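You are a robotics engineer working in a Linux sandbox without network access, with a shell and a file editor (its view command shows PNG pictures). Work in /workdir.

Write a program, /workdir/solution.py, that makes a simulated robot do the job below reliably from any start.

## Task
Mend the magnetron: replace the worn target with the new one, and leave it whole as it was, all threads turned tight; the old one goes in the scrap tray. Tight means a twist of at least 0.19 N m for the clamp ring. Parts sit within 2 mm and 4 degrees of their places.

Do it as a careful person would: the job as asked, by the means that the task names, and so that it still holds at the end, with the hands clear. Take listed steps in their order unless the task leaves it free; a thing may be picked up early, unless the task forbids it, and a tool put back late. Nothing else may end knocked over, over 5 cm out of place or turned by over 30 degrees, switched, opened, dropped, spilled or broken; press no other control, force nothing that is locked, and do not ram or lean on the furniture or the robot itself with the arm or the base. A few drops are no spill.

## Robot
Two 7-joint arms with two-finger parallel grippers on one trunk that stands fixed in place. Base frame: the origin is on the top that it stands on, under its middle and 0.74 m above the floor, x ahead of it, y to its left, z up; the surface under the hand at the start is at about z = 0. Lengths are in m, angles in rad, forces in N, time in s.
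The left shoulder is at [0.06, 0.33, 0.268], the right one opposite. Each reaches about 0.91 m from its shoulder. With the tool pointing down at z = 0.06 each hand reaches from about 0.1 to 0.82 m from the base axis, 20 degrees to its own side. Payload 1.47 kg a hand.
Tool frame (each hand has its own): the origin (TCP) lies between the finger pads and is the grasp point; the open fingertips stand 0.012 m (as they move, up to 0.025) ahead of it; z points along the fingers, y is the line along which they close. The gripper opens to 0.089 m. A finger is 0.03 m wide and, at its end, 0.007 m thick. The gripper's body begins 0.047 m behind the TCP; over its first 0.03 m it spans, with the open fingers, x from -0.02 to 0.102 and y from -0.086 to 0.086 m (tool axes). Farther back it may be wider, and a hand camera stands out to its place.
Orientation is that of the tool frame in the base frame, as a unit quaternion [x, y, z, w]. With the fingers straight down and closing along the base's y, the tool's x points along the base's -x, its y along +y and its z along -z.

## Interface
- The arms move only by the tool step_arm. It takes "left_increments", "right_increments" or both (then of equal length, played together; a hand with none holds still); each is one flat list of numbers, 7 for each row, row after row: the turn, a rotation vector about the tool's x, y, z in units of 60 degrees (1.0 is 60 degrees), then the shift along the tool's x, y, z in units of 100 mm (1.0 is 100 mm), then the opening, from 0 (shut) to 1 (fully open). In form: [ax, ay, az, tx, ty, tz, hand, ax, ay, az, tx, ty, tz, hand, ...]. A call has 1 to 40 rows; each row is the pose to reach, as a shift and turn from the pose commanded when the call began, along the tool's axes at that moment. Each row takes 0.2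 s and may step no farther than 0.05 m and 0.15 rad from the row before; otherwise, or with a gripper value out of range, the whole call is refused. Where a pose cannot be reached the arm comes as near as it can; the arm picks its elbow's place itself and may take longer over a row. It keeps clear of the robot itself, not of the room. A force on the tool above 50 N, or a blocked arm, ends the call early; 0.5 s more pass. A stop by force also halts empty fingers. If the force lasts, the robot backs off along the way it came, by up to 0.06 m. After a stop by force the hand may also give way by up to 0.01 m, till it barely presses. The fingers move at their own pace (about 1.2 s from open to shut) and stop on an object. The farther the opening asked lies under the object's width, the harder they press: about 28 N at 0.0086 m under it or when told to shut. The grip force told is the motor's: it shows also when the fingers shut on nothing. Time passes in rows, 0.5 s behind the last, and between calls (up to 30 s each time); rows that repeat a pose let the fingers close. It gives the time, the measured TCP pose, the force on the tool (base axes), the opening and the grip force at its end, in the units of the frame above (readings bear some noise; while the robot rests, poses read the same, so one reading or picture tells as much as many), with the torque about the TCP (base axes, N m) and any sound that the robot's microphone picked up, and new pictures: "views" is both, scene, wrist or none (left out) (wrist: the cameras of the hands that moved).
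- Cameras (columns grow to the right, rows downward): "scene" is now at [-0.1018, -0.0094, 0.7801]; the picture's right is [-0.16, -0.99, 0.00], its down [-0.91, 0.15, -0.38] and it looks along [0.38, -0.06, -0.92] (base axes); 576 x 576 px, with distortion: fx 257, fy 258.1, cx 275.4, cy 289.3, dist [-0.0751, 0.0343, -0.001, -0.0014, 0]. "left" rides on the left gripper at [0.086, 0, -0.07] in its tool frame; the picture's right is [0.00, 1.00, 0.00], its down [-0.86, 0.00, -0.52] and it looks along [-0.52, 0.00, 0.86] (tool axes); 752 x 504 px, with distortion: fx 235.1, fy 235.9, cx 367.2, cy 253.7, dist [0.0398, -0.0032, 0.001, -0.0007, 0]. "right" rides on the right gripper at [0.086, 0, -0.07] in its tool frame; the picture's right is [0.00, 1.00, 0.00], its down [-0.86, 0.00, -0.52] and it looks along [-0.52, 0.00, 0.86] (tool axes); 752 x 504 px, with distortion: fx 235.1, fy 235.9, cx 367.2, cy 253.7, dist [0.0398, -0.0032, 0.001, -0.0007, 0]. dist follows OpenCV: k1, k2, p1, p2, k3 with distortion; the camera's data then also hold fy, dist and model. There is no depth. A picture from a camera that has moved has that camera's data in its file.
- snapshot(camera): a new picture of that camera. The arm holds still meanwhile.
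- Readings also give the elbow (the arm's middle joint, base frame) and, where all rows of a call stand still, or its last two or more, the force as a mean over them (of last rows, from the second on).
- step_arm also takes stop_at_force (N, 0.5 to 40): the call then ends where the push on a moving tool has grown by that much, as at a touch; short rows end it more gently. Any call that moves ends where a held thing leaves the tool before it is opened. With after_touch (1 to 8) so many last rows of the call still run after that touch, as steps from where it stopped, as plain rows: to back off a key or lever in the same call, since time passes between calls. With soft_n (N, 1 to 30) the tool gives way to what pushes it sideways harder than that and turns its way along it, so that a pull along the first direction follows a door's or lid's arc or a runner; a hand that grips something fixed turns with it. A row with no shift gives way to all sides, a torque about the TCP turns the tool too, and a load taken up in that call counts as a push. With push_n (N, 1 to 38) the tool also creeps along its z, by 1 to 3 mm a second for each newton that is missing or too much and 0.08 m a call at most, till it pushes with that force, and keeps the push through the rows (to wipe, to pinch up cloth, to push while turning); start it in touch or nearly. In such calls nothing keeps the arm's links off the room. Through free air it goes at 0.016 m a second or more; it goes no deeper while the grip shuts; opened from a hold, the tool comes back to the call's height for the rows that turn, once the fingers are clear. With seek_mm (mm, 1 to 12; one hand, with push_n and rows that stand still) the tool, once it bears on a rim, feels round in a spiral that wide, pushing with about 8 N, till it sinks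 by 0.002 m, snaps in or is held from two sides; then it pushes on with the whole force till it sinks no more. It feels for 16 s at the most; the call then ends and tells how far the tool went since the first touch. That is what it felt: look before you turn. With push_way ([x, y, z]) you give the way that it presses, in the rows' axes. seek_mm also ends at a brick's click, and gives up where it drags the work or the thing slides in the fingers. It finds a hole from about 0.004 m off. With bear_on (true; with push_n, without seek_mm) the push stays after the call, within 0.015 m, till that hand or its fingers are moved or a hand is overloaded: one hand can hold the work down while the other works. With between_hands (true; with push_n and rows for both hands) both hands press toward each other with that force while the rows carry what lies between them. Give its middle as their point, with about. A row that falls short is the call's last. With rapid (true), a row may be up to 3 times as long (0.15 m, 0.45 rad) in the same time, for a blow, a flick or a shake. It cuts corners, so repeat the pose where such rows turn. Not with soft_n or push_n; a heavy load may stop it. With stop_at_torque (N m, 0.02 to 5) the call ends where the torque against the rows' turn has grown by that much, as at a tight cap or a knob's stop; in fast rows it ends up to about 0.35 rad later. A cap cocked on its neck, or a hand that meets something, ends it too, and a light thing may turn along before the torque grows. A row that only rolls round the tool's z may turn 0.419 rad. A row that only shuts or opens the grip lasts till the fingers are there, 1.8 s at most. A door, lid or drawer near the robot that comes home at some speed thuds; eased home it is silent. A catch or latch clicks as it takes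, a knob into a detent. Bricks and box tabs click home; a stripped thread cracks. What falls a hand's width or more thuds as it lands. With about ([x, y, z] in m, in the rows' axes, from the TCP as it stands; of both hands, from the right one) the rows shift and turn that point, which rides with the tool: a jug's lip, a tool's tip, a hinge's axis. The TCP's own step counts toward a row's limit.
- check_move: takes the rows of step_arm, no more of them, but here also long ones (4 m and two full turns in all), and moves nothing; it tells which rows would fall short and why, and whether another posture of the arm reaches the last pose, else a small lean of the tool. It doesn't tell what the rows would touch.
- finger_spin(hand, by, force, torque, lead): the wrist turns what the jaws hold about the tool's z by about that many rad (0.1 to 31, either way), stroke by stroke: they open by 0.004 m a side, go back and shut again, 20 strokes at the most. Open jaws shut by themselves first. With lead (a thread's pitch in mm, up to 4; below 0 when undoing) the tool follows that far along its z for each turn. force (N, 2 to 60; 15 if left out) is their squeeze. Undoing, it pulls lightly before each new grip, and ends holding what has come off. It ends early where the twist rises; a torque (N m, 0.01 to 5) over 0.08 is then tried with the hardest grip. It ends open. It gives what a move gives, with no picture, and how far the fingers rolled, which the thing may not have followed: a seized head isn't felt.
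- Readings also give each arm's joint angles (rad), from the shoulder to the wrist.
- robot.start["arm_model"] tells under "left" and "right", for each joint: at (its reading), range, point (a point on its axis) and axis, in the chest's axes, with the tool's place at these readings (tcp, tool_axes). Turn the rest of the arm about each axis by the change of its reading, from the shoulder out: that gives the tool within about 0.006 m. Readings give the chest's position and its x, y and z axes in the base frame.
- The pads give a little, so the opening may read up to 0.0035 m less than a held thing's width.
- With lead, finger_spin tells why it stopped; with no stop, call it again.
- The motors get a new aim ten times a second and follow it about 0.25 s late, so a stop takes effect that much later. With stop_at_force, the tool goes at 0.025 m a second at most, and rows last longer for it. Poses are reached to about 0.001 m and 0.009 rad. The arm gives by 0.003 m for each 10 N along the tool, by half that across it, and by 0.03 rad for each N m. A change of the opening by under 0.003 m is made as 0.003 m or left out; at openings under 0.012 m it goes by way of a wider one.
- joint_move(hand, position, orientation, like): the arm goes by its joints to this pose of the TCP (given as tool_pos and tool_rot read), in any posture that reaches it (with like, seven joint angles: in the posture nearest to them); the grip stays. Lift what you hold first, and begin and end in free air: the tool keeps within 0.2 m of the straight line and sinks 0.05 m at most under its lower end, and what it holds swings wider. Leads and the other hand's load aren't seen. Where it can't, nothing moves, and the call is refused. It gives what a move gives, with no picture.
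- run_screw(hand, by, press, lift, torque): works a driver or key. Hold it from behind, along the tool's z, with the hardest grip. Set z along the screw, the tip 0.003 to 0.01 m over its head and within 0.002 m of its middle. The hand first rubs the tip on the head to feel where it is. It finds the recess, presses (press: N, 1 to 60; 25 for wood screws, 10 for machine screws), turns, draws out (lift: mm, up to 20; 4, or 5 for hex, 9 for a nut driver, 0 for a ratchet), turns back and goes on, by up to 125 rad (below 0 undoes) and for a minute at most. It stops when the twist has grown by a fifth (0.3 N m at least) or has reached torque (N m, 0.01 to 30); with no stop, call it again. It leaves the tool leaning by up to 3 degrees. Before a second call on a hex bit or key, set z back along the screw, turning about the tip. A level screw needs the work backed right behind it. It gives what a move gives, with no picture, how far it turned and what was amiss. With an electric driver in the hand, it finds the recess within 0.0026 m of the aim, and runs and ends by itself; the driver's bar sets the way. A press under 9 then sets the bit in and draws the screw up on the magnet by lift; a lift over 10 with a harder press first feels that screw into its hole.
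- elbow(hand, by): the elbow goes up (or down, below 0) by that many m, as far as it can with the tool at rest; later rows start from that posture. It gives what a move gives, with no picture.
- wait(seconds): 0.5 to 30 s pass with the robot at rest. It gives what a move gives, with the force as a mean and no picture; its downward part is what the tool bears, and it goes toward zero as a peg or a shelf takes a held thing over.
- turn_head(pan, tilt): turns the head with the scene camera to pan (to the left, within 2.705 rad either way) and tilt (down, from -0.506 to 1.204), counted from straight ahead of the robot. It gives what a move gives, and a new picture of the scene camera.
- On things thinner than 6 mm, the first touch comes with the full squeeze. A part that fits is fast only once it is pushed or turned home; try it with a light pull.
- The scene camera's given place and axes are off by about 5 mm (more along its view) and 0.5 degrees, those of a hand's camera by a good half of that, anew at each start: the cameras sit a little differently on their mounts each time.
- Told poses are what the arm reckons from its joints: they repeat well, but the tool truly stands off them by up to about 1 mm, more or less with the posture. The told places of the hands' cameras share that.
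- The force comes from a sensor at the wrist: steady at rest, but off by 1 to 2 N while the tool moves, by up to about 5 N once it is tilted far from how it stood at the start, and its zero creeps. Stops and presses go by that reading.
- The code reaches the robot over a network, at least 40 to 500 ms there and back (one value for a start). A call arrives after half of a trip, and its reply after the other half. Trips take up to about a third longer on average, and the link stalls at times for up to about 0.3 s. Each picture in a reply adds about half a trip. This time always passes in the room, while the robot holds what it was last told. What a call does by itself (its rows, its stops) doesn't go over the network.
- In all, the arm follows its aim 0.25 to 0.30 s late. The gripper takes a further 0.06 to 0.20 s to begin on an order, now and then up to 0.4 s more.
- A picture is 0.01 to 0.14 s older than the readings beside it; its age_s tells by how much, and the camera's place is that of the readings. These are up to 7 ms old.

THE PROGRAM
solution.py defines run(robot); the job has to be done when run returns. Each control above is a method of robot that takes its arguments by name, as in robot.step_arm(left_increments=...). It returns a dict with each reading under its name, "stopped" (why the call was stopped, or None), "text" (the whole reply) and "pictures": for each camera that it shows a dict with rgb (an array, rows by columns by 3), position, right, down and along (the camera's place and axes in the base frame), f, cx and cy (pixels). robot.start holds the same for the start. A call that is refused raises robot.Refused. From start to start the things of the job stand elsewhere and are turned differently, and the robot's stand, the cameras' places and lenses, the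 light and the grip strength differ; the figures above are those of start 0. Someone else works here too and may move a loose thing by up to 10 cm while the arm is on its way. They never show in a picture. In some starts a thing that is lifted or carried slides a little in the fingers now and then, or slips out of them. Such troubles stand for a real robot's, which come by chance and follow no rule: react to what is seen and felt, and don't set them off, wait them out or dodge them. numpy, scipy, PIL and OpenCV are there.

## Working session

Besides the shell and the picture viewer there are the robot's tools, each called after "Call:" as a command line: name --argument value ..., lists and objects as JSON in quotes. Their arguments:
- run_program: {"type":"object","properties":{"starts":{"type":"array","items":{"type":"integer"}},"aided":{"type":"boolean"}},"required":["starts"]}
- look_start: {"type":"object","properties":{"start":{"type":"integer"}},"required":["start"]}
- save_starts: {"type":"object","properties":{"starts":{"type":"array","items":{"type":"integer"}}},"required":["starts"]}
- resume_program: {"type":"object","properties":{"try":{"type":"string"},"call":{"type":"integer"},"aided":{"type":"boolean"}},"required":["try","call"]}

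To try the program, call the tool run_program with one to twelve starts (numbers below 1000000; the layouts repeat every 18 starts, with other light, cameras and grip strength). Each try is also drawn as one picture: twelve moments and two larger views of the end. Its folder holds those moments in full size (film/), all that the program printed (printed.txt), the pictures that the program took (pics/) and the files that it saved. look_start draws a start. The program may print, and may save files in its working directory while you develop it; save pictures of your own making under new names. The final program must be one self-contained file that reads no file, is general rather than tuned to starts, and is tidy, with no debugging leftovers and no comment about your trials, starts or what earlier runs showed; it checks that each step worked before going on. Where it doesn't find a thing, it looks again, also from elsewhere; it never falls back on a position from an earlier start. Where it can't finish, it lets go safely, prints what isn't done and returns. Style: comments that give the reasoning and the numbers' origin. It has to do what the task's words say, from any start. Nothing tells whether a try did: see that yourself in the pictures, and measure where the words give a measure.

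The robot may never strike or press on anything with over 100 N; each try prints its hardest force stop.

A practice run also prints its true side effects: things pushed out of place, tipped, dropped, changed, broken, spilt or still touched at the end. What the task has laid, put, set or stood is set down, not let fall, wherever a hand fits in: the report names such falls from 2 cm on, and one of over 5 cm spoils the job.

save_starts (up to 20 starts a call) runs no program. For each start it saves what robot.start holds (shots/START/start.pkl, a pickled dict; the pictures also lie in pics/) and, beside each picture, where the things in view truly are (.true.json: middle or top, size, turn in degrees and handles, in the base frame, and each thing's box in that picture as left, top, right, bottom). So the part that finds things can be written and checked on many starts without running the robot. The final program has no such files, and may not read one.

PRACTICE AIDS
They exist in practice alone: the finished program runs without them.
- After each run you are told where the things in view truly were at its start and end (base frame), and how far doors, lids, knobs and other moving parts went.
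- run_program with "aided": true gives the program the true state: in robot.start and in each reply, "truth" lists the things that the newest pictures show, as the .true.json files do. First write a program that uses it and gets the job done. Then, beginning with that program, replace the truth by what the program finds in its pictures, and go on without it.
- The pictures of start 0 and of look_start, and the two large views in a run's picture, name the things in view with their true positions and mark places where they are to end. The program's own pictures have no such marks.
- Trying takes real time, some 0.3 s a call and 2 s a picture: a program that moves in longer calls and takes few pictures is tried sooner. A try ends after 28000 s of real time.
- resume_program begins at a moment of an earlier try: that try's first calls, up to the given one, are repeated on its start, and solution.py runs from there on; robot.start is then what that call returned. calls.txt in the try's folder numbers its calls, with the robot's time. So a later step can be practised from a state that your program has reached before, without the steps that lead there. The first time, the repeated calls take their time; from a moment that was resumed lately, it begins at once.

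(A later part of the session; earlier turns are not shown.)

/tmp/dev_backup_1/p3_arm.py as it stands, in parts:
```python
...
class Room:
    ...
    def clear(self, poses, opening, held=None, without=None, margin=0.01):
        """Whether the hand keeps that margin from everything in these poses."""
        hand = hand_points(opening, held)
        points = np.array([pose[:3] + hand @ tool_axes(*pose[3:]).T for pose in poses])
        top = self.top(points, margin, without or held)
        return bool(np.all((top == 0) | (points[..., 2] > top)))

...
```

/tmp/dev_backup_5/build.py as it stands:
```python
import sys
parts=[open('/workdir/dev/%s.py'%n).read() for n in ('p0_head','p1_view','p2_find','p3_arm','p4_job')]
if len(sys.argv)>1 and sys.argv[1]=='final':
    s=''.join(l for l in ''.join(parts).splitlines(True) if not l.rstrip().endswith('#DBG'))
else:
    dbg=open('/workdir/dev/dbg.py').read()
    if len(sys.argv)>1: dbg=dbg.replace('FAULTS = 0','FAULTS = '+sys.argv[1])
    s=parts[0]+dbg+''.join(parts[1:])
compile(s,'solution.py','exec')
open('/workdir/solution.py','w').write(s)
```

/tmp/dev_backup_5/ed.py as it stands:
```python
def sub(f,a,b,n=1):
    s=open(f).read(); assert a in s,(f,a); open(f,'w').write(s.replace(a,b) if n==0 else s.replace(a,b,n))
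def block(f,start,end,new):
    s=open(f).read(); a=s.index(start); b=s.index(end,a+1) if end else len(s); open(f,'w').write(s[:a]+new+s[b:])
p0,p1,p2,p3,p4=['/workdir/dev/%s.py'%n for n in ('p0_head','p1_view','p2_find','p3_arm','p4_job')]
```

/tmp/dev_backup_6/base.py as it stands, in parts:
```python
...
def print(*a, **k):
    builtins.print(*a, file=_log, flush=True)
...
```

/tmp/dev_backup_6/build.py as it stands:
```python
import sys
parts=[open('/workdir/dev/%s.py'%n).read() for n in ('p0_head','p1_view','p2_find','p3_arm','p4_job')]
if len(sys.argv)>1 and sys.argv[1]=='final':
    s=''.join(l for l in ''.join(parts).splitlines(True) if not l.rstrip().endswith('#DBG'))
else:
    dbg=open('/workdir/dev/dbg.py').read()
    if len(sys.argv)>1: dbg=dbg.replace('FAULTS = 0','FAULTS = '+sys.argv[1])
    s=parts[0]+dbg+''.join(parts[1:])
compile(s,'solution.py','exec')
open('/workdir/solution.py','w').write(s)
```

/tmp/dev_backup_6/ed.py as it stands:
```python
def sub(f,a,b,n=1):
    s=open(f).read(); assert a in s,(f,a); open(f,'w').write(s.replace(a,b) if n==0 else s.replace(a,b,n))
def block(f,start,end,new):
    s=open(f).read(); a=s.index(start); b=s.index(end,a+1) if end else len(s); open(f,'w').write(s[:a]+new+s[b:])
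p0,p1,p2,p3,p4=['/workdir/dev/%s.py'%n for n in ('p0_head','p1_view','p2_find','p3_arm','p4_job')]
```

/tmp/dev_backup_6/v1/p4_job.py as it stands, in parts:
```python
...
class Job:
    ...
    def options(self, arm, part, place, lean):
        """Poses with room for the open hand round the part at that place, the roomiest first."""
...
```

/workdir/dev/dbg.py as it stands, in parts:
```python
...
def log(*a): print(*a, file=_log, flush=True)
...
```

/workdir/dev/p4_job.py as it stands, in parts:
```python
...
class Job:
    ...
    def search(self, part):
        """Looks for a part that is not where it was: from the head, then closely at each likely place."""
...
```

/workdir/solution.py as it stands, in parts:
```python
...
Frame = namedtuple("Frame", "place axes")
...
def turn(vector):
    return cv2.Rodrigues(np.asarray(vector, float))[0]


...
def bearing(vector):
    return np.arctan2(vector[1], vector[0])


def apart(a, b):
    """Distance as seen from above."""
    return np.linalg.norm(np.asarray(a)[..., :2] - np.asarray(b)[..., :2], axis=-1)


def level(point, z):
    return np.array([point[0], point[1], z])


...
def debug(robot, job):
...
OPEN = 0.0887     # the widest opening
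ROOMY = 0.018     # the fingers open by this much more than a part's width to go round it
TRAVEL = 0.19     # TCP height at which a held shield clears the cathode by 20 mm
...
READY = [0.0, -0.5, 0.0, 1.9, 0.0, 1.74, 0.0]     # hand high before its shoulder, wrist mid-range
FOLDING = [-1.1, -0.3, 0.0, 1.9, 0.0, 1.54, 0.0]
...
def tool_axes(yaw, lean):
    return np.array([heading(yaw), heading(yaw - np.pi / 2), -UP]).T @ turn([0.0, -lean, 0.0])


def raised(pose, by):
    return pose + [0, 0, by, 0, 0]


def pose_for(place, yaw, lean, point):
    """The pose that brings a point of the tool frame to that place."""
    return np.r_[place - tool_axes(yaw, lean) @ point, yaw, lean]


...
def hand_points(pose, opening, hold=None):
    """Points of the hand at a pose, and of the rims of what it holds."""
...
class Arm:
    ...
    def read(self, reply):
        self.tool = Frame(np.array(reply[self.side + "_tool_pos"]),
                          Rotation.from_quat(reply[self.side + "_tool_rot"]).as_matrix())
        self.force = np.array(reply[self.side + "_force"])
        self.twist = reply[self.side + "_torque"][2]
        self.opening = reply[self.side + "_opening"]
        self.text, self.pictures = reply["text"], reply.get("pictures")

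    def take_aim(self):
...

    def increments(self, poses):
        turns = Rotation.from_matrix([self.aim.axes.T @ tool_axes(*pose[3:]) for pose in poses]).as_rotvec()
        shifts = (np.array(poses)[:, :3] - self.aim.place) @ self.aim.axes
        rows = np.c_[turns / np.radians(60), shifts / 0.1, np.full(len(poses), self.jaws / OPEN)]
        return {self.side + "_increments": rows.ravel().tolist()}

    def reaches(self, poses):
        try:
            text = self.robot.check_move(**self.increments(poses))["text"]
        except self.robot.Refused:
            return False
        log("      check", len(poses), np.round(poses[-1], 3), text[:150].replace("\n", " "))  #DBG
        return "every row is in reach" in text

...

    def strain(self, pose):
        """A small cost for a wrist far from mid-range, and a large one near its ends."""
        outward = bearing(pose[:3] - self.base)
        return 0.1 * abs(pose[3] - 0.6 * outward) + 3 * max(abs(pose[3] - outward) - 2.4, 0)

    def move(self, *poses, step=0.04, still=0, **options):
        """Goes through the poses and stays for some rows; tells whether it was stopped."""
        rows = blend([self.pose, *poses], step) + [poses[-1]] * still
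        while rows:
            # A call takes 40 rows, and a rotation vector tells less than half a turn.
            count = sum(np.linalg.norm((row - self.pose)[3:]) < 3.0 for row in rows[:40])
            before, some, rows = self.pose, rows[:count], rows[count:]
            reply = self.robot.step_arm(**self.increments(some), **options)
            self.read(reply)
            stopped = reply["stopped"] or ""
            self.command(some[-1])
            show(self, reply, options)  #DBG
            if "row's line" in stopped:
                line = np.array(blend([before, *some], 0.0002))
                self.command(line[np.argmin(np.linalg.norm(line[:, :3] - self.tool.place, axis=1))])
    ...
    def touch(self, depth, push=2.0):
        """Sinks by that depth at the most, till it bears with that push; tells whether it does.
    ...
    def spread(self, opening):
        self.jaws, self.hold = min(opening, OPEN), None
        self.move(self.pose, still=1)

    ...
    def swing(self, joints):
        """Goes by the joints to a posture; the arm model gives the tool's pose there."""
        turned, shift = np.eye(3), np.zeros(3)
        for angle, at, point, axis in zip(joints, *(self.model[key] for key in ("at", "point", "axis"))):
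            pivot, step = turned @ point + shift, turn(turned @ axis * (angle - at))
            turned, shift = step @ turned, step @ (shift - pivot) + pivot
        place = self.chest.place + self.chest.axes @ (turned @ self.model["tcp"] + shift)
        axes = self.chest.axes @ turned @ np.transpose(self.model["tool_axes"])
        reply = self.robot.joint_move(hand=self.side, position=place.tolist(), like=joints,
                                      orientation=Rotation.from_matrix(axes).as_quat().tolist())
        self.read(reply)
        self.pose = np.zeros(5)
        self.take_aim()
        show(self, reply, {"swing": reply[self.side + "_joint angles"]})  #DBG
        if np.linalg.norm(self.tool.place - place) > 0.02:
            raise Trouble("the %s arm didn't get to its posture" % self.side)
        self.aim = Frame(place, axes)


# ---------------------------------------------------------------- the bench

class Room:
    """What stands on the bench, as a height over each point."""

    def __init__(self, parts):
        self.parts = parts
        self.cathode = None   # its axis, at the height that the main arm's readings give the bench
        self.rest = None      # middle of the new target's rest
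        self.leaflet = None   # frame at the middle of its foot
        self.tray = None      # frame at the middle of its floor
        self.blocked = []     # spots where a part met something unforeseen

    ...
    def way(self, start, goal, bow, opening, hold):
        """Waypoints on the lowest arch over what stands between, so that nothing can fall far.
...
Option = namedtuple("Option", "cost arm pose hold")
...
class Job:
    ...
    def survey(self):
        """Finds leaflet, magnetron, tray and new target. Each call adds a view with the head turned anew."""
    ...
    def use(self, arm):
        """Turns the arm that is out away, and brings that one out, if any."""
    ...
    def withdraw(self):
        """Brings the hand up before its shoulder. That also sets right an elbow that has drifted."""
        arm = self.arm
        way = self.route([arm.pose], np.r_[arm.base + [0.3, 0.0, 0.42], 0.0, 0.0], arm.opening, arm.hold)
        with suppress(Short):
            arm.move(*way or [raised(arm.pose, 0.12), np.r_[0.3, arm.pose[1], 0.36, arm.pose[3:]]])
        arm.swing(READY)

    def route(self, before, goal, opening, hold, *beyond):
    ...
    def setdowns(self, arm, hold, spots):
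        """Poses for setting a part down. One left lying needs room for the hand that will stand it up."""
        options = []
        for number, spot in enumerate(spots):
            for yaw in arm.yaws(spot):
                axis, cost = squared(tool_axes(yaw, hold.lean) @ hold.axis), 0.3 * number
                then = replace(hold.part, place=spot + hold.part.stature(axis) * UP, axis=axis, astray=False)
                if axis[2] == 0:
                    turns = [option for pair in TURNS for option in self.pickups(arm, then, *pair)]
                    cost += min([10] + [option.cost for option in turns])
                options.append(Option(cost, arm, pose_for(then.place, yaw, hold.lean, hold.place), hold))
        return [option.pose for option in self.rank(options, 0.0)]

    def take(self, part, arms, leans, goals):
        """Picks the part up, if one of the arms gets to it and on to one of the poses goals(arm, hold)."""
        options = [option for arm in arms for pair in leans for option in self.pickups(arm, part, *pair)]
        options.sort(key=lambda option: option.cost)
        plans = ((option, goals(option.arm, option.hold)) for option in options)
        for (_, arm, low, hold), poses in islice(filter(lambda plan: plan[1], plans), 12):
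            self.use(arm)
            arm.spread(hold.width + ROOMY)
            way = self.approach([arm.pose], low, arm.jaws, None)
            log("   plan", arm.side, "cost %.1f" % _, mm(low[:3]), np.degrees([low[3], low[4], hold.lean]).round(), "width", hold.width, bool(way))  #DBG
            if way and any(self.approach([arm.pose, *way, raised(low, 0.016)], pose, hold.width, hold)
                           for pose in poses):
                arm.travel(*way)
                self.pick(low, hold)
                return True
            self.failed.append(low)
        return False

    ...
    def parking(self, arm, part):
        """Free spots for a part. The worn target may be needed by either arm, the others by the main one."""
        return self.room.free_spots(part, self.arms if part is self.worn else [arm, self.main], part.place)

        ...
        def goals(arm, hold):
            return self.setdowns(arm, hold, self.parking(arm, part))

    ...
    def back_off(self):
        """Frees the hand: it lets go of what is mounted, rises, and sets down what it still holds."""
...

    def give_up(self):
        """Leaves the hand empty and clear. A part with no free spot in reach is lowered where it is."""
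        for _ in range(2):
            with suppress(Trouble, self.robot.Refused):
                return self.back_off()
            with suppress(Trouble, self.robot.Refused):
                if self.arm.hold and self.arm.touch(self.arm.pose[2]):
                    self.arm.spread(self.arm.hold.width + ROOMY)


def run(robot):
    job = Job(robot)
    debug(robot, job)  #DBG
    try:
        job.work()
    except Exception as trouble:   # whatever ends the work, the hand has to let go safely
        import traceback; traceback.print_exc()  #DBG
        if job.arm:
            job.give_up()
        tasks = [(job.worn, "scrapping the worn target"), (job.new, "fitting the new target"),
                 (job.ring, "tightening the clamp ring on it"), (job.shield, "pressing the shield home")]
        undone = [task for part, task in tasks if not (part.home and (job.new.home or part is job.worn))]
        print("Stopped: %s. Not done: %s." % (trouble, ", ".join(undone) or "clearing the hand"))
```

```bash
cd /workdir && n=$(grep -n "Refused" runs/026_start48/log.txt | head -1 | cut -d: -f1); sed -n "$((n-36)),$((n+8))p" runs/026_start48/log.txt | cut -c1-330
```

```text
      #171 t=345.5 r [350.9 175.1  28. ] e [-0.4  0.1  0.3] yaw 30 tilt [43.1 24.8] F [ 0.2 -0.4  0.1] Tz 0.08 op 0.0655 0.0  J [ 1.88 -0.52  0.9   0.24]
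      #172 t=346.9 r [351.4 174.6  86.2] e [ 0.1 -0.4 -0.4] yaw 30 tilt [43.  24.8] F [ 0.2 -0.5  0. ] Tz 0.06 op 0.0655 0.1  J [ 1.96 -0.61  0.96  0.11]
      #173 t=347.8 r [351.2 175.   86. ] e [-0.1 -0.  -0.6] yaw 30 tilt [43.1 24.8] F [ 0.1 -0.3  0.1] Tz 0.04 op 0.0655 0.2 {'views': 'wrist'} J [ 1.96 -0.61  0.96  0.11]
   sight clamp ring 1.00 [363.2 182.4   3.2] tilt 2 to -108 TRUE@0 [0.358, 0.179, 0.009] yaw 21.0 tilt 0
== [('shield', ''), ('clamp ring', ''), ('worn target', 'm'), ('new target', '')]
      #174 t=351.4 r [351.3 175.   86. ] e [-0.  -0.  -0.6] yaw 30 tilt [42.8 24.8] F [ 0.  -0.2  0. ] Tz 0.04 op 0.0557 0.0  J [ 1.96 -0.61  0.95  0.11]
      check 5 [ 0.15  -0.201  0.136  0.524  0.   ] every row is in reach
   plan right cost 0.0 [ 150.1 -200.5  145.7] [30.  0.  0.] width 0.0374 True
      check 9 [0.194 0.048 0.022 0.    0.   ] right hand would fall short: row 6 (row 6: the arm would meet the robot's body; short by 0.065 m and 0.122 rad; another posture of the arm reaches the
      check 9 [0.194 0.048 0.022 0.    0.   ] right hand would fall short: row 6, 7, 8, 9 (row 6: joint 1 at its end (1 is at the shoulder); short by 0.097 m and 0.175 rad; another posture of the 
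      check 9 [0.194 0.048 0.022 0.    0.   ] right hand would fall short: row 6, 7, 8, 9 (row 6: joint 1 at its end (1 is at the shoulder); short by 0.112 m and 0.175 rad; another posture of the 
      check 9 [0.194 0.048 0.022 3.142 0.   ] right hand would fall short: row 6 (row 6: the arm would meet the robot's body; short by 0.019 m and 0.192 rad; another posture of the arm reaches the
      check 9 [0.194 0.048 0.022 3.142 0.   ] every row is in reach
      #181 t=355.4 r [ 148.8 -200.   204.9] e [-1.3  0.5 -0.8] yaw 30 tilt [0.3 0.3] F [ 0.3 -0.4  0.1] Tz 0.0 op 0.0557 0.1  J [ 2.18 -0.64  2.64 -1.78]
      #182 t=357.9 r [ 149.9 -200.6  158. ] e [-0.2 -0.1 -0.2] yaw 30 tilt [-0.1 -0.1] F [ 0.4 -0.2  0.2] Tz 0.01 op 0.0557 0.1 {'stop_at_force': 6} J [ 2.19 -0.74  2.57 -1.76]
      #183 t=358.8 r [ 149.9 -200.4  158.2] e [-0.2  0.1 -0. ] yaw 30 tilt [-0.1 -0. ] F [ 0.3 -0.1  0.2] Tz 0.0 op 0.0557 0.1 {'stop_at_force': 6} J [ 2.19 -0.74  2.57 -1.76]
      #184 t=360.3 r [ 149.9 -200.6  145.9] e [-0.2 -0.1  0.2] yaw 30 tilt [-0.1 -0.1] F [ 0.  -0.1  0. ] Tz -0.01 op 0.0557 0.1 {'stop_at_force': 5} J [ 2.19 -0.76  2.55 -1.75]
      #185 t=362.1 r [ 149.8 -200.3  145.9] e [-0.3  0.2  0.2] yaw 30 tilt [-0.1 -0. ] F [ 0.4 -0.3  0.5] Tz -0.01 op 0.0376 26.8  J [ 2.19 -0.76  2.55 -1.75]
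      #186 t=364.0 r [ 149.8 -200.8  161.8] e [-0.3 -0.3  0.1] yaw 30 tilt [0. 0.] F [ 0.2 -0.2 -0.7] Tz 0.0 op 0.0376 27.6  J [ 2.19 -0.73  2.58 -1.76] HELD worn target [ 0.1  0.3 22.8] tilt 0
      check 6 [0.194 0.048 0.022 0.    0.   ] right hand would fall short: row 3, 4, 5, 6 (row 3: joint 1 at its end (1 is at the shoulder); short by 0.104 m and 0.209 rad; another posture of the 
      check 6 [0.194 0.048 0.022 0.    0.   ] right hand would fall short: row 3, 4, 5, 6 (row 3: joint 1 at its end (1 is at the shoulder); short by 0.098 m and 0.175 rad; another posture of the 
      check 6 [0.194 0.048 0.022 0.    0.   ] right hand would fall short: row 3, 4, 5, 6 (row 3: joint 1 at its end (1 is at the shoulder); short by 0.111 m and 0.157 rad; another posture of the 
      check 6 [0.194 0.048 0.022 3.142 0.   ] right hand would fall short: row 3, 4, 5, 6 (row 3: joint 1, 7 at its end (1 is at the shoulder); short by 0.103 m and 1.03 rad; another posture of th
      check 6 [0.194 0.048 0.022 3.142 0.   ] right hand would fall short: row 3, 4, 5, 6 (row 3: joint 1, 7 at its end (1 is at the shoulder); short by 0.11 m and 0.977 rad; another posture of th
      check 6 [0.194 0.048 0.022 3.142 0.   ] right hand would fall short: row 3, 4, 5, 6 (row 3: joint 6, 7 at its end (1 is at the shoulder); short by 0.166 m and 1.222 rad; another posture of t
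      check 6 [0.194 0.048 0.022 0.524 0.   ] right hand would fall short: row 3, 4, 5, 6 (row 3: joint 1 at its end (1 is at the shoulder); short by 0.103 m and 0.0 rad; another posture of the ar
      check 6 [0.194 0.048 0.022 0.524 0.   ] right hand would fall short: row 3, 4, 5, 6 (row 3: joint 1 at its end (1 is at the shoulder); short by 0.097 m and 0.0 rad; another posture of the ar
      check 6 [0.194 0.048 0.022 0.524 0.   ] right hand would fall short: row 3, 4, 5, 6 (row 3: joint 1 at its end (1 is at the shoulder); short by 0.111 m and 0.0 rad; another posture of the ar
      check 6 [0.194 0.048 0.022 1.571 0.   ] right hand would fall short: row 3, 4, 5, 6 (row 3: joint 1 at its end (1 is at the shoulder); short by 0.102 m and 0.401 rad; another posture of the 
      check 6 [0.194 0.048 0.022 1.571 0.   ] right hand would fall short: row 3, 4, 5, 6 (row 3: joint 1 at its end (1 is at the shoulder); short by 0.097 m and 0.349 rad; another posture of the 
      check 6 [0.194 0.048 0.022 1.571 0.   ] right hand would fall short: row 3, 4, 5, 6 (row 3: joint 1 at its end (1 is at the shoulder); short by 0.111 m and 0.314 rad; another posture of the 
      check 6 [ 0.194  0.048  0.022 -0.524  0.   ] right hand would fall short: row 3, 4, 5, 6 (row 3: joint 1 at its end (1 is at the shoulder); short by 0.104 m and 0.401 rad; another posture of the 
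      check 6 [ 0.194  0.048  0.022 -0.524  0.   ] right hand would fall short: row 3, 4, 5, 6 (row 3: joint 1 at its end (1 is at the shoulder); short by 0.098 m and 0.349 rad; another posture of the 
      check 6 [ 0.194  0.048  0.022 -0.524  0.   ] right hand would fall short: row 3, 4, 5, 6 (row 3: joint 1 at its end (1 is at the shoulder); short by 0.111 m and 0.314 rad; another posture of the 
      check 2 [ 0.36 -0.33  0.42  0.    0.  ] every row is in reach
      #203 t=369.1 r [ 360.5 -330.3  420. ] e [ 0.4 -0.6  0. ] yaw -0 tilt [0.1 0.1] F [ 0.3 -0.6 -0.3] Tz 0.0 op 0.0376 26.9  J [ 1.21 -1.1   3.05 -3.03] HELD worn target [ 0.5 -0.3 23. ] tilt 0
!! TROUBLE Refused('it found no way there; nothing moved') 
      #204 t=370.1 r [ 360.2 -330.1  419.9] e [ 0.1 -0.4 -0.1] yaw 0 tilt [0.1 0.1] F [ 0.1 -0.2 -0.6] Tz 0.0 op 0.0376 27.0  J [ 1.22 -1.1   3.05 -3.03] HELD worn target [ 0.8 -0.1 22.9] tilt 0
      check 5 [0.38  0.06  0.018 0.524 0.   ] right hand would fall short: row 2, 3, 4, 5 (row 2: joint 1 at its end (1 is at the shoulder); short by 0.112 m and 0.122 rad; another posture of the 
      check 5 [0.38  0.06  0.018 1.047 0.   ] right hand would fall short: row 2, 3, 4, 5 (row 2: joint 1 at its end (1 is at the shoulder); short by 0.112 m and 0.227 rad; another posture of the 
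      check 5 [0.38  0.06  0.018 0.    0.   ] right hand would fall short: row 2, 3, 4, 5 (row 2: joint 1 at its end (1 is at the shoulder); short by 0.112 m and 0.0 rad; another posture of the ar
      check 5 [0.38  0.06  0.018 1.571 0.   ] right hand would fall short: row 2, 3, 4, 5 (row 2: joint 1 at its end (1 is at the shoulder); short by 0.112 m and 0.349 rad; another posture of the 
      check 5 [ 0.38   0.06   0.018 -0.524  0.   ] right hand would fall short: row 2, 3, 4, 5 (row 2: joint 1 at its end (1 is at the shoulder); short by 0.113 m and 0.105 rad; another posture of the 
      check 2 [ 0.36 -0.33  0.42  0.    0.  ] every row is in reach
      #211 t=372.0 r [ 360.2 -330.1  419.9] e [ 0.1 -0.4 -0.1] yaw 0 tilt [0.1 0.1] F [ 0.  -0.2 -0.8] Tz 0.0 op 0.0376 26.2  J [ 1.22 -1.1   3.05 -3.03] HELD worn target [ 0.8 -0.1 22.9] tilt 0
```

```bash
cd /workdir && python3 - <<'EOF'
import re,glob
for f in sorted(glob.glob('runs/026*/log.txt')):
    print(f); out=[]; cur=None
    for l in open(f):
        if l.startswith('=='):
            if cur and cur[1]: out.append(cur)
            cur=[''.join(re.findall(r"'(\w*)'\)",l.replace("''","'_'"))[k]+'|' for k in range(4)),[]]
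        m=re.search(r"#(\d+) t=\S+ ([lr]) .* J \[([^\]]*)\]",l)
        if m and cur and 'swing' not in l: cur[1].append((int(m[1]),m[2],[float(x) for x in m[3].split()]))
    out.append(cur)
    import numpy as np
    for name,rows in out[:13]:
        if not rows: continue
        for side in 'lr':
            J=np.array([r[2] for r in rows if r[1]==side])
            if len(J)>2: print('  %-16s #%3d %s'%(name,rows[0][0],side),' '.join('J%d %5.2f..%5.2f'%(k,J[:,i].min(),J[:,i].max()) for i,k in enumerate((1,3,5,7))))
EOF
tail -12 runs/026_start48/log.txt | cut -c1-260
```

```text
runs/026_start41/log.txt
  mh|mh|m|_|       #  1 r J1 -0.94.. 0.76 J3 -0.00.. 2.23 J5  0.00.. 0.75 J7 -2.27.. 2.34
  mh|mh|m|_|       # 53 r J1 -1.70..-0.79 J3  2.03.. 2.48 J5 -0.59.. 0.62 J7  0.20.. 1.56
  l|mh|m|_|        # 66 r J1 -0.00.. 0.46 J3  0.00.. 0.73 J5 -0.33..-0.00 J7  0.00.. 0.85
  a|mh|m|_|        # 77 r J1  0.38.. 0.53 J3  0.61.. 0.73 J5 -0.45..-0.28 J7  0.74.. 0.94
  _|mh|m|_|        # 97 r J1  0.27.. 1.05 J3 -0.17.. 0.76 J5 -0.35..-0.09 J7  0.11.. 2.94
  _|l|m|_|         #163 r J1  0.00.. 0.59 J3 -0.00.. 0.93 J5 -0.32..-0.00 J7 -0.01.. 0.58
  _|a|m|_|         #174 r J1 -0.13.. 0.61 J3  0.00.. 0.96 J5 -0.44.. 0.04 J7 -0.05.. 0.57
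runs/026_start42/log.txt
  mh|mh|m|_|       #  1 r J1 -0.94.. 0.89 J3 -0.02.. 2.23 J5 -0.01.. 0.76 J7 -2.17.. 2.33
  mh|mh|m|_|       # 53 r J1 -1.59..-0.69 J3  1.87.. 2.48 J5 -0.64.. 0.62 J7  0.54.. 1.55
  l|mh|m|_|        # 66 r J1  0.00.. 0.32 J3  0.00.. 0.76 J5 -0.13.. 0.00 J7  0.00.. 0.65
  a|mh|m|_|        # 77 r J1 -0.17.. 0.55 J3  0.61.. 0.85 J5 -2.23.. 0.38 J7  0.64.. 2.75
  a|mh|m|_|        # 95 r J1 -0.89.. 0.36 J3  0.64.. 1.44 J5 -1.46.. 0.37 J7  0.77.. 2.86
  _|mh|m|_|        #115 r J1  0.00.. 0.82 J3  0.65.. 1.13 J5 -0.73..-0.28 J7  0.41.. 3.07
  _|_|m|_|         #183 l J1 -0.60.. 0.52 J3 -1.14.. 0.46 J5 -1.14.. 0.46 J7 -0.07.. 0.41
  _|_|h|_|         #213 r J1 -0.00.. 0.65 J3  0.00.. 0.91 J5 -0.39.. 0.38 J7  0.00.. 2.19
  _|_|h|mh|        #248 r J1  0.01.. 0.99 J3  0.46.. 1.10 J5 -0.72..-0.19 J7  0.43.. 2.99
  _|mh|h|mh|       #323 r J1  0.43.. 0.93 J3 -0.37.. 0.55 J5 -0.23.. 0.03 J7  0.14.. 2.08
runs/026_start44/log.txt
  mh|mh|m|_|       #  1 l J1 -0.90.. 0.70 J3  0.01.. 2.17 J5  0.00.. 0.76 J7 -2.23.. 2.34
  mh|mh|m|_|       # 54 l J1 -1.35..-0.79 J3  2.02.. 2.35 J5  0.51.. 0.63 J7  0.09.. 1.56
  _|mh|m|_|        # 69 l J1 -1.34..-0.71 J3  1.88.. 2.22 J5  0.29.. 0.77 J7 -0.14.. 2.32
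  _|_|m|_|         #136 l J1 -1.05..-0.75 J3  1.81.. 2.20 J5 -0.60.. 0.47 J7  0.08.. 1.59
  _|_|h|_|         #156 l J1 -1.49..-1.03 J3  2.12.. 2.48 J5 -0.69..-0.56 J7  0.90.. 1.61
  _|_|h|a|         #162 r J1 -0.32.. 0.72 J3 -0.54.. 0.00 J5 -0.56..-0.00 J7 -0.28.. 0.08
  _|_|h|_|         #187 l J1  0.00.. 0.99 J3  0.00.. 0.56 J5 -0.48..-0.00 J7  0.00.. 2.05
  _|_|h|mh|        #236 l J1  0.51.. 0.97 J3 -0.35.. 0.46 J5 -0.20..-0.04 J7  0.24.. 2.02
  _|l|h|mh|        #255 l J1 -0.00.. 0.33 J3  0.00.. 0.68 J5 -0.15..-0.00 J7 -0.00.. 0.60
  _|a|h|m|         #266 l J1  0.21.. 0.44 J3  0.54.. 0.70 J5 -0.36..-0.08 J7  0.37.. 0.79
  _|_|h|m|         #286 l J1  0.22.. 0.90 J3  0.56.. 0.82 J5 -0.35..-0.08 J7  0.37.. 2.09
  _|_|h|mh|        #314 l J1  0.33.. 0.89 J3 -0.21.. 0.56 J5 -0.21.. 0.01 J7  0.13.. 2.07
  _|l|h|mh|        #333 l J1 -0.00.. 0.30 J3  0.00.. 0.64 J5 -0.07.. 0.00 J7 -0.00.. 0.48
runs/026_start46/log.txt
  mh|mh|m|_|       #  1 r J1 -0.08.. 1.09 J3 -0.37.. 1.27 J5 -0.18.. 1.03 J7 -2.40.. 2.11
  mh|mh|m|_|       # 54 r J1 -0.28.. 0.06 J3  0.96.. 1.23 J5 -0.01.. 0.87 J7  0.01.. 1.26
  _|mh|m|_|        # 68 r J1 -0.30.. 0.28 J3  0.19.. 1.23 J5 -0.52.. 0.98 J7 -0.12.. 2.15
  _|l|m|_|         #129 r J1  0.00.. 0.45 J3 -0.00.. 0.46 J5 -0.22..-0.00 J7  0.00.. 0.00
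  _|a|m|_|         #140 r J1  0.45.. 1.27 J3  0.02.. 0.57 J5 -1.35.. 0.07 J7 -0.00.. 2.64
  _|a|m|_|         #166 r J1  0.55.. 0.84 J3  0.33.. 0.56 J5 -0.44.. 0.07 J7  0.80.. 1.54
  _|a|m|_|         #190 r J1  0.71.. 1.27 J3  0.00.. 0.54 J5 -2.09..-0.11 J7  0.80.. 2.65
  _|_|m|_|         #210 r J1  0.55.. 0.84 J3  0.52.. 0.75 J5 -0.55.. 0.37 J7  0.21.. 1.68
  _|_|h|_|         #230 r J1  0.15.. 0.81 J3 -0.09.. 0.71 J5 -0.48..-0.05 J7  0.06.. 1.64
  _|_|h|a|         #236 l J1  0.00.. 0.00 J3  0.00.. 0.00 J5 -0.00..-0.00 J7  0.00.. 0.00
  _|_|h|a|         #236 r J1 -0.00.. 1.96 J3 -1.56.. 0.50 J5 -1.24.. 0.47 J7 -0.08.. 0.99
  _|_|h|_|         #287 r J1  1.62.. 2.44 J3 -1.52..-0.98 J5 -1.42..-0.65 J7  0.58.. 2.48
  _|_|h|mh|        #316 r J1  1.54.. 2.41 J3 -1.05..-0.40 J5 -0.67.. 0.53 J7  0.01.. 3.06
  _|mh|h|mh|       #386 r J1  1.57.. 2.53 J3 -1.82..-0.36 J5 -0.65..-0.18 J7  0.43.. 2.10
runs/026_start48/log.txt
  mh|mh|m|_|       #  1 l J1 -0.87.. 0.60 J3 -0.00.. 2.14 J5 -0.00.. 0.75 J7 -2.25.. 2.33
  mh|mh|m|_|       # 53 l J1 -1.28..-0.79 J3  2.01.. 2.32 J5  0.45.. 0.61 J7  0.12.. 1.55
  _|mh|m|_|        # 68 l J1 -0.93..-0.01 J3  0.01.. 2.22 J5  0.00.. 0.77 J7 -0.00.. 2.32
  _|l|m|_|         #134 l J1 -0.01.. 0.24 J3  0.00.. 0.23 J5 -0.00.. 0.09 J7 -0.13..-0.00
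  _|a|m|_|         #146 r J1  0.00.. 1.97 J3 -0.63.. 0.52 J5 -1.01.. 0.96 J7 -1.01.. 0.24
  _|_|m|_|         #174 r J1  1.21.. 2.19 J3 -1.85..-0.61 J5  0.95.. 3.05 J7 -3.03.. 0.11
runs/026_start52/log.txt
  mh|mh|m|_|       #  1 l J1 -0.36.. 0.70 J3  0.01.. 1.69 J5  0.01.. 0.88 J7 -2.29.. 2.15
  mh|mh|m|_|       # 53 l J1 -1.73..-0.22 J3  1.46.. 2.48 J5 -0.57.. 0.69 J7  0.16.. 1.41
  l|mh|m|_|        # 66 l J1 -0.00.. 0.30 J3  0.00.. 0.68 J5 -0.07.. 0.00 J7 -0.00.. 0.51
  a|mh|m|_|        # 77 l J1  0.28.. 0.37 J3  0.57.. 0.68 J5 -0.28..-0.08 J7  0.48.. 0.66
  _|mh|m|_|        # 98 l J1  0.47.. 0.65 J3  0.12.. 0.90 J5 -0.04.. 0.08 J7  0.35.. 2.79
  _|_|m|_|         #163 l J1  0.52.. 0.84 J3  0.13.. 0.52 J5 -0.01.. 0.32 J7  0.35.. 0.77
  _|_|h|_|         #183 l J1  0.73.. 1.10 J3  0.31.. 0.44 J5 -0.41.. 0.28 J7  0.66.. 1.89
  _|_|h|mh|        #212 l J1  0.66.. 0.94 J3 -0.03.. 0.65 J5 -0.03.. 0.03 J7  0.38.. 2.79
  _|mh|h|mh|       #286 l J1  0.48.. 0.73 J3 -0.35.. 0.67 J5 -0.20.. 0.06 J7  0.25.. 1.95
      #335 t=589.8 r [ 359.7 -330.5   63.1] e [-0.4 -0.8  0.4] yaw -0 tilt [ 0.1 -0. ] F [-0.6 -0.9 -0.6] Tz -0.01 op 0.0376 26.5  J [ 2.06 -1.8   2.35 -2.29] HELD worn target [ 0.3 -0.5 22.1] tilt 0
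      #336 t=590.8 r [ 359.5 -330.8   62.3] e [-0.6 -1.1  0.3] yaw 0 tilt [0.2 0. ] F [-0.7 -0.4 -0.4] Tz 0.0 op 0.0376 26.9  J [ 2.06 -1.8   2.34 -2.28] HELD worn target [ 0.4 -0.8 23.3] tilt 0
      #337 t=591.9 r [ 359.5 -330.8   61.9] e [-0.6 -1.1  0.6] yaw -0 tilt [ 0.1 -0. ] F [-0.6 -0.7 -0.8] Tz 0.0 op 0.0376 27.1  J [ 2.07 -1.8   2.34 -2.28] HELD worn target [ 0.5 -0.8 22.9] tilt 0
      #338 t=592.9 r [ 359.4 -330.6   60.5] e [-0.7 -0.9 -0.1] yaw 0 tilt [0.1 0. ] F [-0.4 -0.6 -0.3] Tz 0.02 op 0.0376 27.0  J [ 2.07 -1.8   2.34 -2.28] HELD worn target [ 0.6 -0.6 22.5] tilt 0
      #339 t=594.0 r [ 359.4 -330.5   60.5] e [-0.7 -0.8  0.6] yaw -0 tilt [ 0.1 -0. ] F [-0.6 -0.5 -0.4] Tz 0.01 op 0.0376 27.4  J [ 2.07 -1.8   2.34 -2.28] HELD worn target [ 0.6 -0.5 22.5] tilt 0
      #340 t=596.5 r [ 359.6 -330.4   52.9] e [-0.5 -0.7 32.9] yaw -0 tilt [ 0.1 -0. ] F [-0.1 -1.2 -0.8] Tz 0.01 op 0.0376 26.9 {'stop_at_force': 3} J [ 2.1  -1.83  2.31 -2.26] HELD worn target [ 0.4 -0.4 22.9] tilt 0 stopped in row 9 (right hand): the force 
      #341 t=597.5 r [ 359.6 -330.    51.9] e [-0.5 -0.3 -0.3] yaw -0 tilt [ 0.1 -0. ] F [-0.4 -0.7 -0.8] Tz 0.0 op 0.0376 26.9  J [ 2.1  -1.84  2.31 -2.25] HELD worn target [ 0.4 -0.  22.9] tilt 0
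      #342 t=598.6 r [ 359.6 -330.    51.9] e [-0.5 -0.3  0.4] yaw -0 tilt [ 0.1 -0. ] F [-0.6 -0.6 -0.7] Tz 0.01 op 0.0376 27.0  J [ 2.1  -1.84  2.31 -2.25] HELD worn target [ 0.4 -0.  22.9] tilt 0
      #343 t=599.6 r [ 359.6 -330.2   50.5] e [-0.5 -0.5 -0.3] yaw -0 tilt [ 0.1 -0. ] F [-0.4 -0.5 -0.5] Tz 0.01 op 0.0376 27.1  J [ 2.11 -1.84  2.31 -2.25] HELD worn target [ 0.4 -0.2 22.5] tilt 0
      #344 t=600.7 r [ 359.5 -330.    50.5] e [-0.6 -0.3  0.4] yaw -0 tilt [ 0.1 -0. ] F [-0.4 -0.5 -0.6] Tz 0.01 op 0.0376 26.8  J [ 2.11 -1.84  2.31 -2.25] HELD worn target [ 0.5 -0.  22.5] tilt 0
      #345 t=601.8 r [ 359.6 -330.3   49.1] e [-0.5 -0.6 -0.3] yaw 0 tilt [0.1 0. ] F [-0.1 -0.3 -0.9] Tz 0.01 op 0.0376 26.2  J [ 2.11 -1.85  2.3  -2.24] HELD worn target [ 0.4 -0.3 23.1] tilt 0
      #346 t=602.8 r [ 359.6 -330.4   48.9] e [-0.5 -0.7  0.2] yaw -0 tilt [ 0.1 -0. ] F [-0.5 -0.5 -0.6] Tz 0.0 op 0.0376 26.5  J [ 2.11 -1.85  2.3  -2.24] HELD worn target [ 0.4 -0.4 22.9] tilt 0
```

```bash
cd /workdir && cat > /tmp/e.py <<'EOF'
exec(open('/workdir/dev/ed.py').read())
sub(p3,"""        self.opening = reply[self.side + "_opening"]
""","""        self.opening = reply[self.side + "_opening"]
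        self.joints = np.array(reply[self.side + "_joint angles"])
""")
block(p3,"    def strain(self, pose):","    def move(self",'''    def strain(self, pose):
        """A small cost for a wrist far from mid-range; large ones near its ends, and near the base."""
        outward = bearing(pose[:3] - self.base)
        return (0.1 * abs(pose[3] - 0.6 * outward) + 3 * max(abs(pose[3] - outward) - 2.4, 0)
                + 10 * max(0.25 - apart(pose, self.base), 0))

''')
sub(p3,"like=joints,","like=list(joints),")
sub(p3,"""        self.aim = Frame(place, axes)
""",'''        self.aim = Frame(place, axes)

    def straighten(self):
        """Swings to the READY posture from near its pose.

        A wrist that has turned over can't come back in one go, as the tool has to swing wide for
        that. It does so in steps, out at the side where there is room.
        """
        try:
            self.swing(READY)
        except self.robot.Refused:
            aside = np.r_[max(self.joints[0] + FOLDING[0], -3.0), self.joints[1:]]
            for joints in np.linspace(aside, FOLDING, 6).tolist() + [READY]:
                self.swing(joints)
''')
sub(p3,"like=list(joints),","like=joints,")
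sub(p4,"""np.r_[0.3, arm.pose[1], 0.36, arm.pose[3:]]])
        arm.swing(READY)
""","""np.r_[0.3, arm.pose[1], 0.36, arm.pose[3:]]])
        arm.straighten()
""")
sub(p4,"""                options.append(Option(cost, arm, pose_for(then.place, yaw, hold.lean, hold.place), hold))
""","""                # After a deep grip the fingertips meet the ground before the part does.
                pose = pose_for(then.place, yaw, hold.lean, hold.place)
                early = np.clip(spot[2] + 0.001 - hand_points(pose, hold.width)[:, 2].min(), 0.0, 0.015)
                options.append(Option(cost, arm, raised(pose, early), hold))
""")
sub(p4,'''one of the poses goals(arm, hold)."""
''','''one of the poses goals(arm, hold)."""
        if self.arm:
            self.withdraw()   # what an arm reaches depends on the posture that it starts from
''')
block(p4,"    def give_up(self):","def run(robot):",'''    def lower_anywhere(self):
        """Lets go of the held part on the bench, as near to a free spot as the arm gets."""
        arm = self.arm
        for spot in self.parking(arm, arm.hold.part)[:1]:
            with suppress(Short):
                goal = np.r_[level(spot, TRAVEL), arm.pose[3:]]
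                arm.move(*self.room.way(arm.pose, goal, spot[0], arm.opening, arm.hold))
        if arm.touch(arm.pose[2], 1.0):
            arm.spread(arm.hold.width + ROOMY)

    def give_up(self):
        """Leaves the hand empty and clear."""
        for _ in range(2):
            with suppress(Trouble, self.robot.Refused):
                return self.back_off()
            with suppress(Trouble, self.robot.Refused):
                if self.arm.hold:
                    self.lower_anywhere()


''')
EOF
python3 /tmp/e.py && python3 dev/build.py final && python3 dev/lint.py && python3 dev/build.py && cat >> solution.py <<'EOF'


def run(robot):
    job = Job(robot); debug(robot, job)
    job.survey()
    for arm in job.arms:
        for flipped in ([1.21, -0.6, -1.1, 1.9, 3.03, -1.6, -3.0], [0.0, -0.4, 0.0, 1.95, -3.03, -1.6, 3.0]):
            job.use(arm)
            arm.swing(FOLDING)
            side = np.array(flipped) - [1.1, 0, 0, 0, 0, 0, 0]
            for j in np.linspace(FOLDING, side, 6)[1:].tolist(): arm.swing(j)
            arm.swing(flipped)
            log('== flipped', arm.joints)
            try: job.withdraw()
            except Exception as e: log('!!', repr(e))
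            log('== back', arm.joints)
EOF
```

```text
undefined []
unused []
self? []
long []
```

Call:
run_program --starts '[48]' --aided true

```text
start 48: the program ran to its end; ended at 125 s after 65 calls; force stops 0; side effects: none; picture: runs/027_start48/film.png
truly, at the start (base frame, m): new target middle [0.273, -0.355, 0.023], turned -93.0 degrees; clamp ring middle [0.15, -0.2, 0.121], turned -90.0 degrees; ground shield middle [0.15, -0.2, 0.11], turned -90.0 degrees; worn target middle [0.15, -0.2, 0.123], turned -90.0 degrees; scrap top [0.19, 0.04, 0.004], turned -90.0 degrees; leaflet middle [0.467, -0.257, 0.133], turned -100.0 degrees; target rest middle [0.27, -0.355, 0.009], turned -93.0 degrees; vacuum fitting middle [0.552, 0.244, 0.02], turned -93.0 degrees; scrap tray middle [0.19, 0.04, 0.011], turned -90.0 degrees; swab tub middle [0.548, 0.338, 0.069], turned -93.0 degrees
truly, at the end (base frame, m): new target middle [0.273, -0.355, 0.023], turned -93.0 degrees; clamp ring middle [0.15, -0.2, 0.121], turned -90.0 degrees; ground shield middle [0.15, -0.2, 0.11], turned -90.0 degrees; worn target middle [0.15, -0.2, 0.123], turned -90.0 degrees; scrap top [0.19, 0.04, 0.004], turned -90.0 degrees; leaflet middle [0.467, -0.257, 0.133], turned -100.0 degrees; target rest middle [0.27, -0.355, 0.009], turned -93.0 degrees
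```

```bash
cd /workdir && sed -n '/== flipped/,/== back/p' runs/027_start48/log.txt | sed 's/ e \[[^]]*\]//; s/ Tz.*0.[0-9] {/ {/; s/ J \[.*//' | cut -c1-190
```

```text
== flipped [ 1.415 -0.85  -1.014  1.916  2.854 -1.653 -2.679]
      check 2 [0.36 0.33 0.42 0.   0.  ] every row is in reach
!! Refused('row 1 steps farther than a row can; nothing moved')
== back [ 1.415 -0.85  -1.014  1.916  2.854 -1.653 -2.679]
== flipped [-0.072 -0.398  0.049  1.95  -3.018 -1.604  2.971]
      check 2 [0.36 0.33 0.42 0.   0.  ] every row is in reach
      #30 t=62.3 l [360.4 330.3 420.3] yaw -0 tilt [-0.3 -0.2] F [ 0.5 -0.4  0.3] Tz -0.02 op 0.0887 0.0 
      #31 t=64.5 l [194.7 599.3 420.2] yaw 63 tilt [ 0.3 -0.2] F [0.2 0.4 0.6] {'swing': [-2.286, -0.082, 1.084, 1.527, -3.065, -1.655, 3.04]}
      #32 t=66.1 l [391.3 671.6 453.4] yaw 33 tilt [37.4 19. ] F [ 0.7 -0.1  0.2] {'swing': [-2.066, -0.12, 0.89, 1.595, -2.457, -1.023, 2.442]}
      #33 t=67.7 l [452.9 765.5 598.6] yaw 46 tilt [39.3 41.2] F [0.  0.1 1. ] {'swing': [-1.843, -0.169, 0.677, 1.665, -1.857, -0.387, 1.843]}
      #34 t=69.2 l [342.6 855.5 652.6] yaw 80 tilt [ 9.7 56.4] F [ 0.4 -0.2  0.6] {'swing': [-1.581, -0.211, 0.44, 1.749, -1.22, 0.26, 1.215]}
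      #35 t=70.8 l [225.4 842.5 524.8] yaw 92 tilt [-9.5 44. ] F [-0.1  0.1  0.6] {'swing': [-1.321, -0.257, 0.201, 1.827, -0.613, 0.895, 0.607]}
      #36 t=72.4 l [234.8 673.3 384.6] yaw 63 tilt [-0.1  0.4] F [0.5 0.2 0.4] {'swing': [-1.131, -0.302, 0.026, 1.901, 0.003, 1.536, -0.005]}
      #37 t=74.5 l [366.2 330.5 438.3] yaw 0 tilt [0.1 0.2] F [0.  0.1 0.4] {'swing': [-0.005, -0.501, 0.003, 1.901, -0.002, 1.74, -0.002]}
== back [-0.005 -0.501  0.003  1.901 -0.002  1.74  -0.002]
== flipped [ 1.426 -0.859 -1.016  1.915  2.852 -1.656 -2.672]
      check 2 [ 0.36 -0.33  0.42  0.    0.  ] every row is in reach
!! Refused('row 1 steps farther than a row can; nothing moved')
== back [ 1.426 -0.859 -1.016  1.915  2.852 -1.656 -2.672]
== flipped [-0.075 -0.4    0.047  1.95  -3.014 -1.606  2.972]
      check 2 [ 0.36 -0.33  0.42  0.    0.  ] every row is in reach
      #61 t=119.0 r [ 359.8 -329.8  419.8] yaw 0 tilt [0. 0.] F [0.2 0.1 0.1] Tz 0.0 op 0.0887 0.1 
      #62 t=124.9 r [ 366.  -329.8  438. ] yaw 0 tilt [-0.1  0.1] F [ 0.1 -0.3  0.1] {'swing': [0.017, -0.499, -0.012, 1.899, -0.003, 1.742, 0.005]}
== back [ 0.017 -0.499 -0.012  1.899 -0.003  1.742  0.005]
```

```bash
cd /workdir && sed -n '/^def run(robot):$/,$p' solution.py | awk '/^def run/{n++} n==2' > /tmp/exp_run.py; cat > /tmp/e.py <<'EOF'
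exec(open('/workdir/dev/ed.py').read())
block(p3,"    def increments(self, poses):","    def reaches(",'''    def increments(self, poses):
        """The poses as the robot's rows. Where a stop has rolled the tool aside, extra rows undo that."""
        poses = np.array([self.pose, *poses])
        turns = Rotation.from_matrix([self.aim.axes.T @ tool_axes(*pose[3:]) for pose in poses]).as_rotvec()
        shifts = (poses[:, :3] - self.aim.place) @ self.aim.axes
        rows = np.c_[turns / np.radians(60), shifts / 0.1]
        extra = int(np.ceil((np.linalg.norm(turns[0]) - 0.015) / 0.14))
        rows = np.vstack([np.linspace(0.0, rows[0], extra + 1)[1:], rows[1:]])
        return {self.side + "_increments": np.c_[rows, np.full(len(rows), self.jaws / OPEN)].ravel().tolist()}

''')
sub(p3,"""            # A call takes 40 rows, and a rotation vector tells less than half a turn.
            count = sum(np.linalg.norm((row - self.pose)[3:]) < 3.0 for row in rows[:40])
""","""            # A call takes 40 rows with the extra ones, and a rotation vector tells less than half a turn.
            count = sum(np.linalg.norm((row - self.pose)[3:]) < 3.0 for row in rows[:35])
""")
EOF
python3 /tmp/e.py && python3 dev/build.py final && python3 dev/lint.py && python3 dev/build.py && (echo; echo; cat /tmp/exp_run.py) >> solution.py && tail -5 solution.py
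```

```text
undefined []
unused []
self? []
long []
            arm.swing(flipped)
            log('== flipped', arm.joints)
            try: job.withdraw()
            except Exception as e: log('!!', repr(e))
            log('== back', arm.joints)
```

Call:
run_program --starts '[48]' --aided true

```text
start 48: the program ran to its end; ended at 127 s after 60 calls; force stops 0; side effects: none; picture: runs/028_start48/film.png
truly, at the start (base frame, m): new target middle [0.273, -0.355, 0.023], turned -93.0 degrees; clamp ring middle [0.15, -0.2, 0.121], turned -90.0 degrees; ground shield middle [0.15, -0.2, 0.11], turned -90.0 degrees; worn target middle [0.15, -0.2, 0.123], turned -90.0 degrees; scrap top [0.19, 0.04, 0.004], turned -90.0 degrees; leaflet middle [0.467, -0.257, 0.133], turned -100.0 degrees; target rest middle [0.27, -0.355, 0.009], turned -93.0 degrees; vacuum fitting middle [0.552, 0.244, 0.02], turned -93.0 degrees; scrap tray middle [0.19, 0.04, 0.011], turned -90.0 degrees; swab tub middle [0.548, 0.338, 0.069], turned -93.0 degrees
truly, at the end (base frame, m): new target middle [0.273, -0.355, 0.023], turned -93.0 degrees; clamp ring middle [0.15, -0.2, 0.121], turned -90.0 degrees; ground shield middle [0.15, -0.2, 0.11], turned -90.0 degrees; worn target middle [0.15, -0.2, 0.123], turned -90.0 degrees; scrap top [0.19, 0.04, 0.004], turned -90.0 degrees; leaflet middle [0.467, -0.257, 0.133], turned -100.0 degrees; target rest middle [0.27, -0.355, 0.009], turned -93.0 degrees
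```

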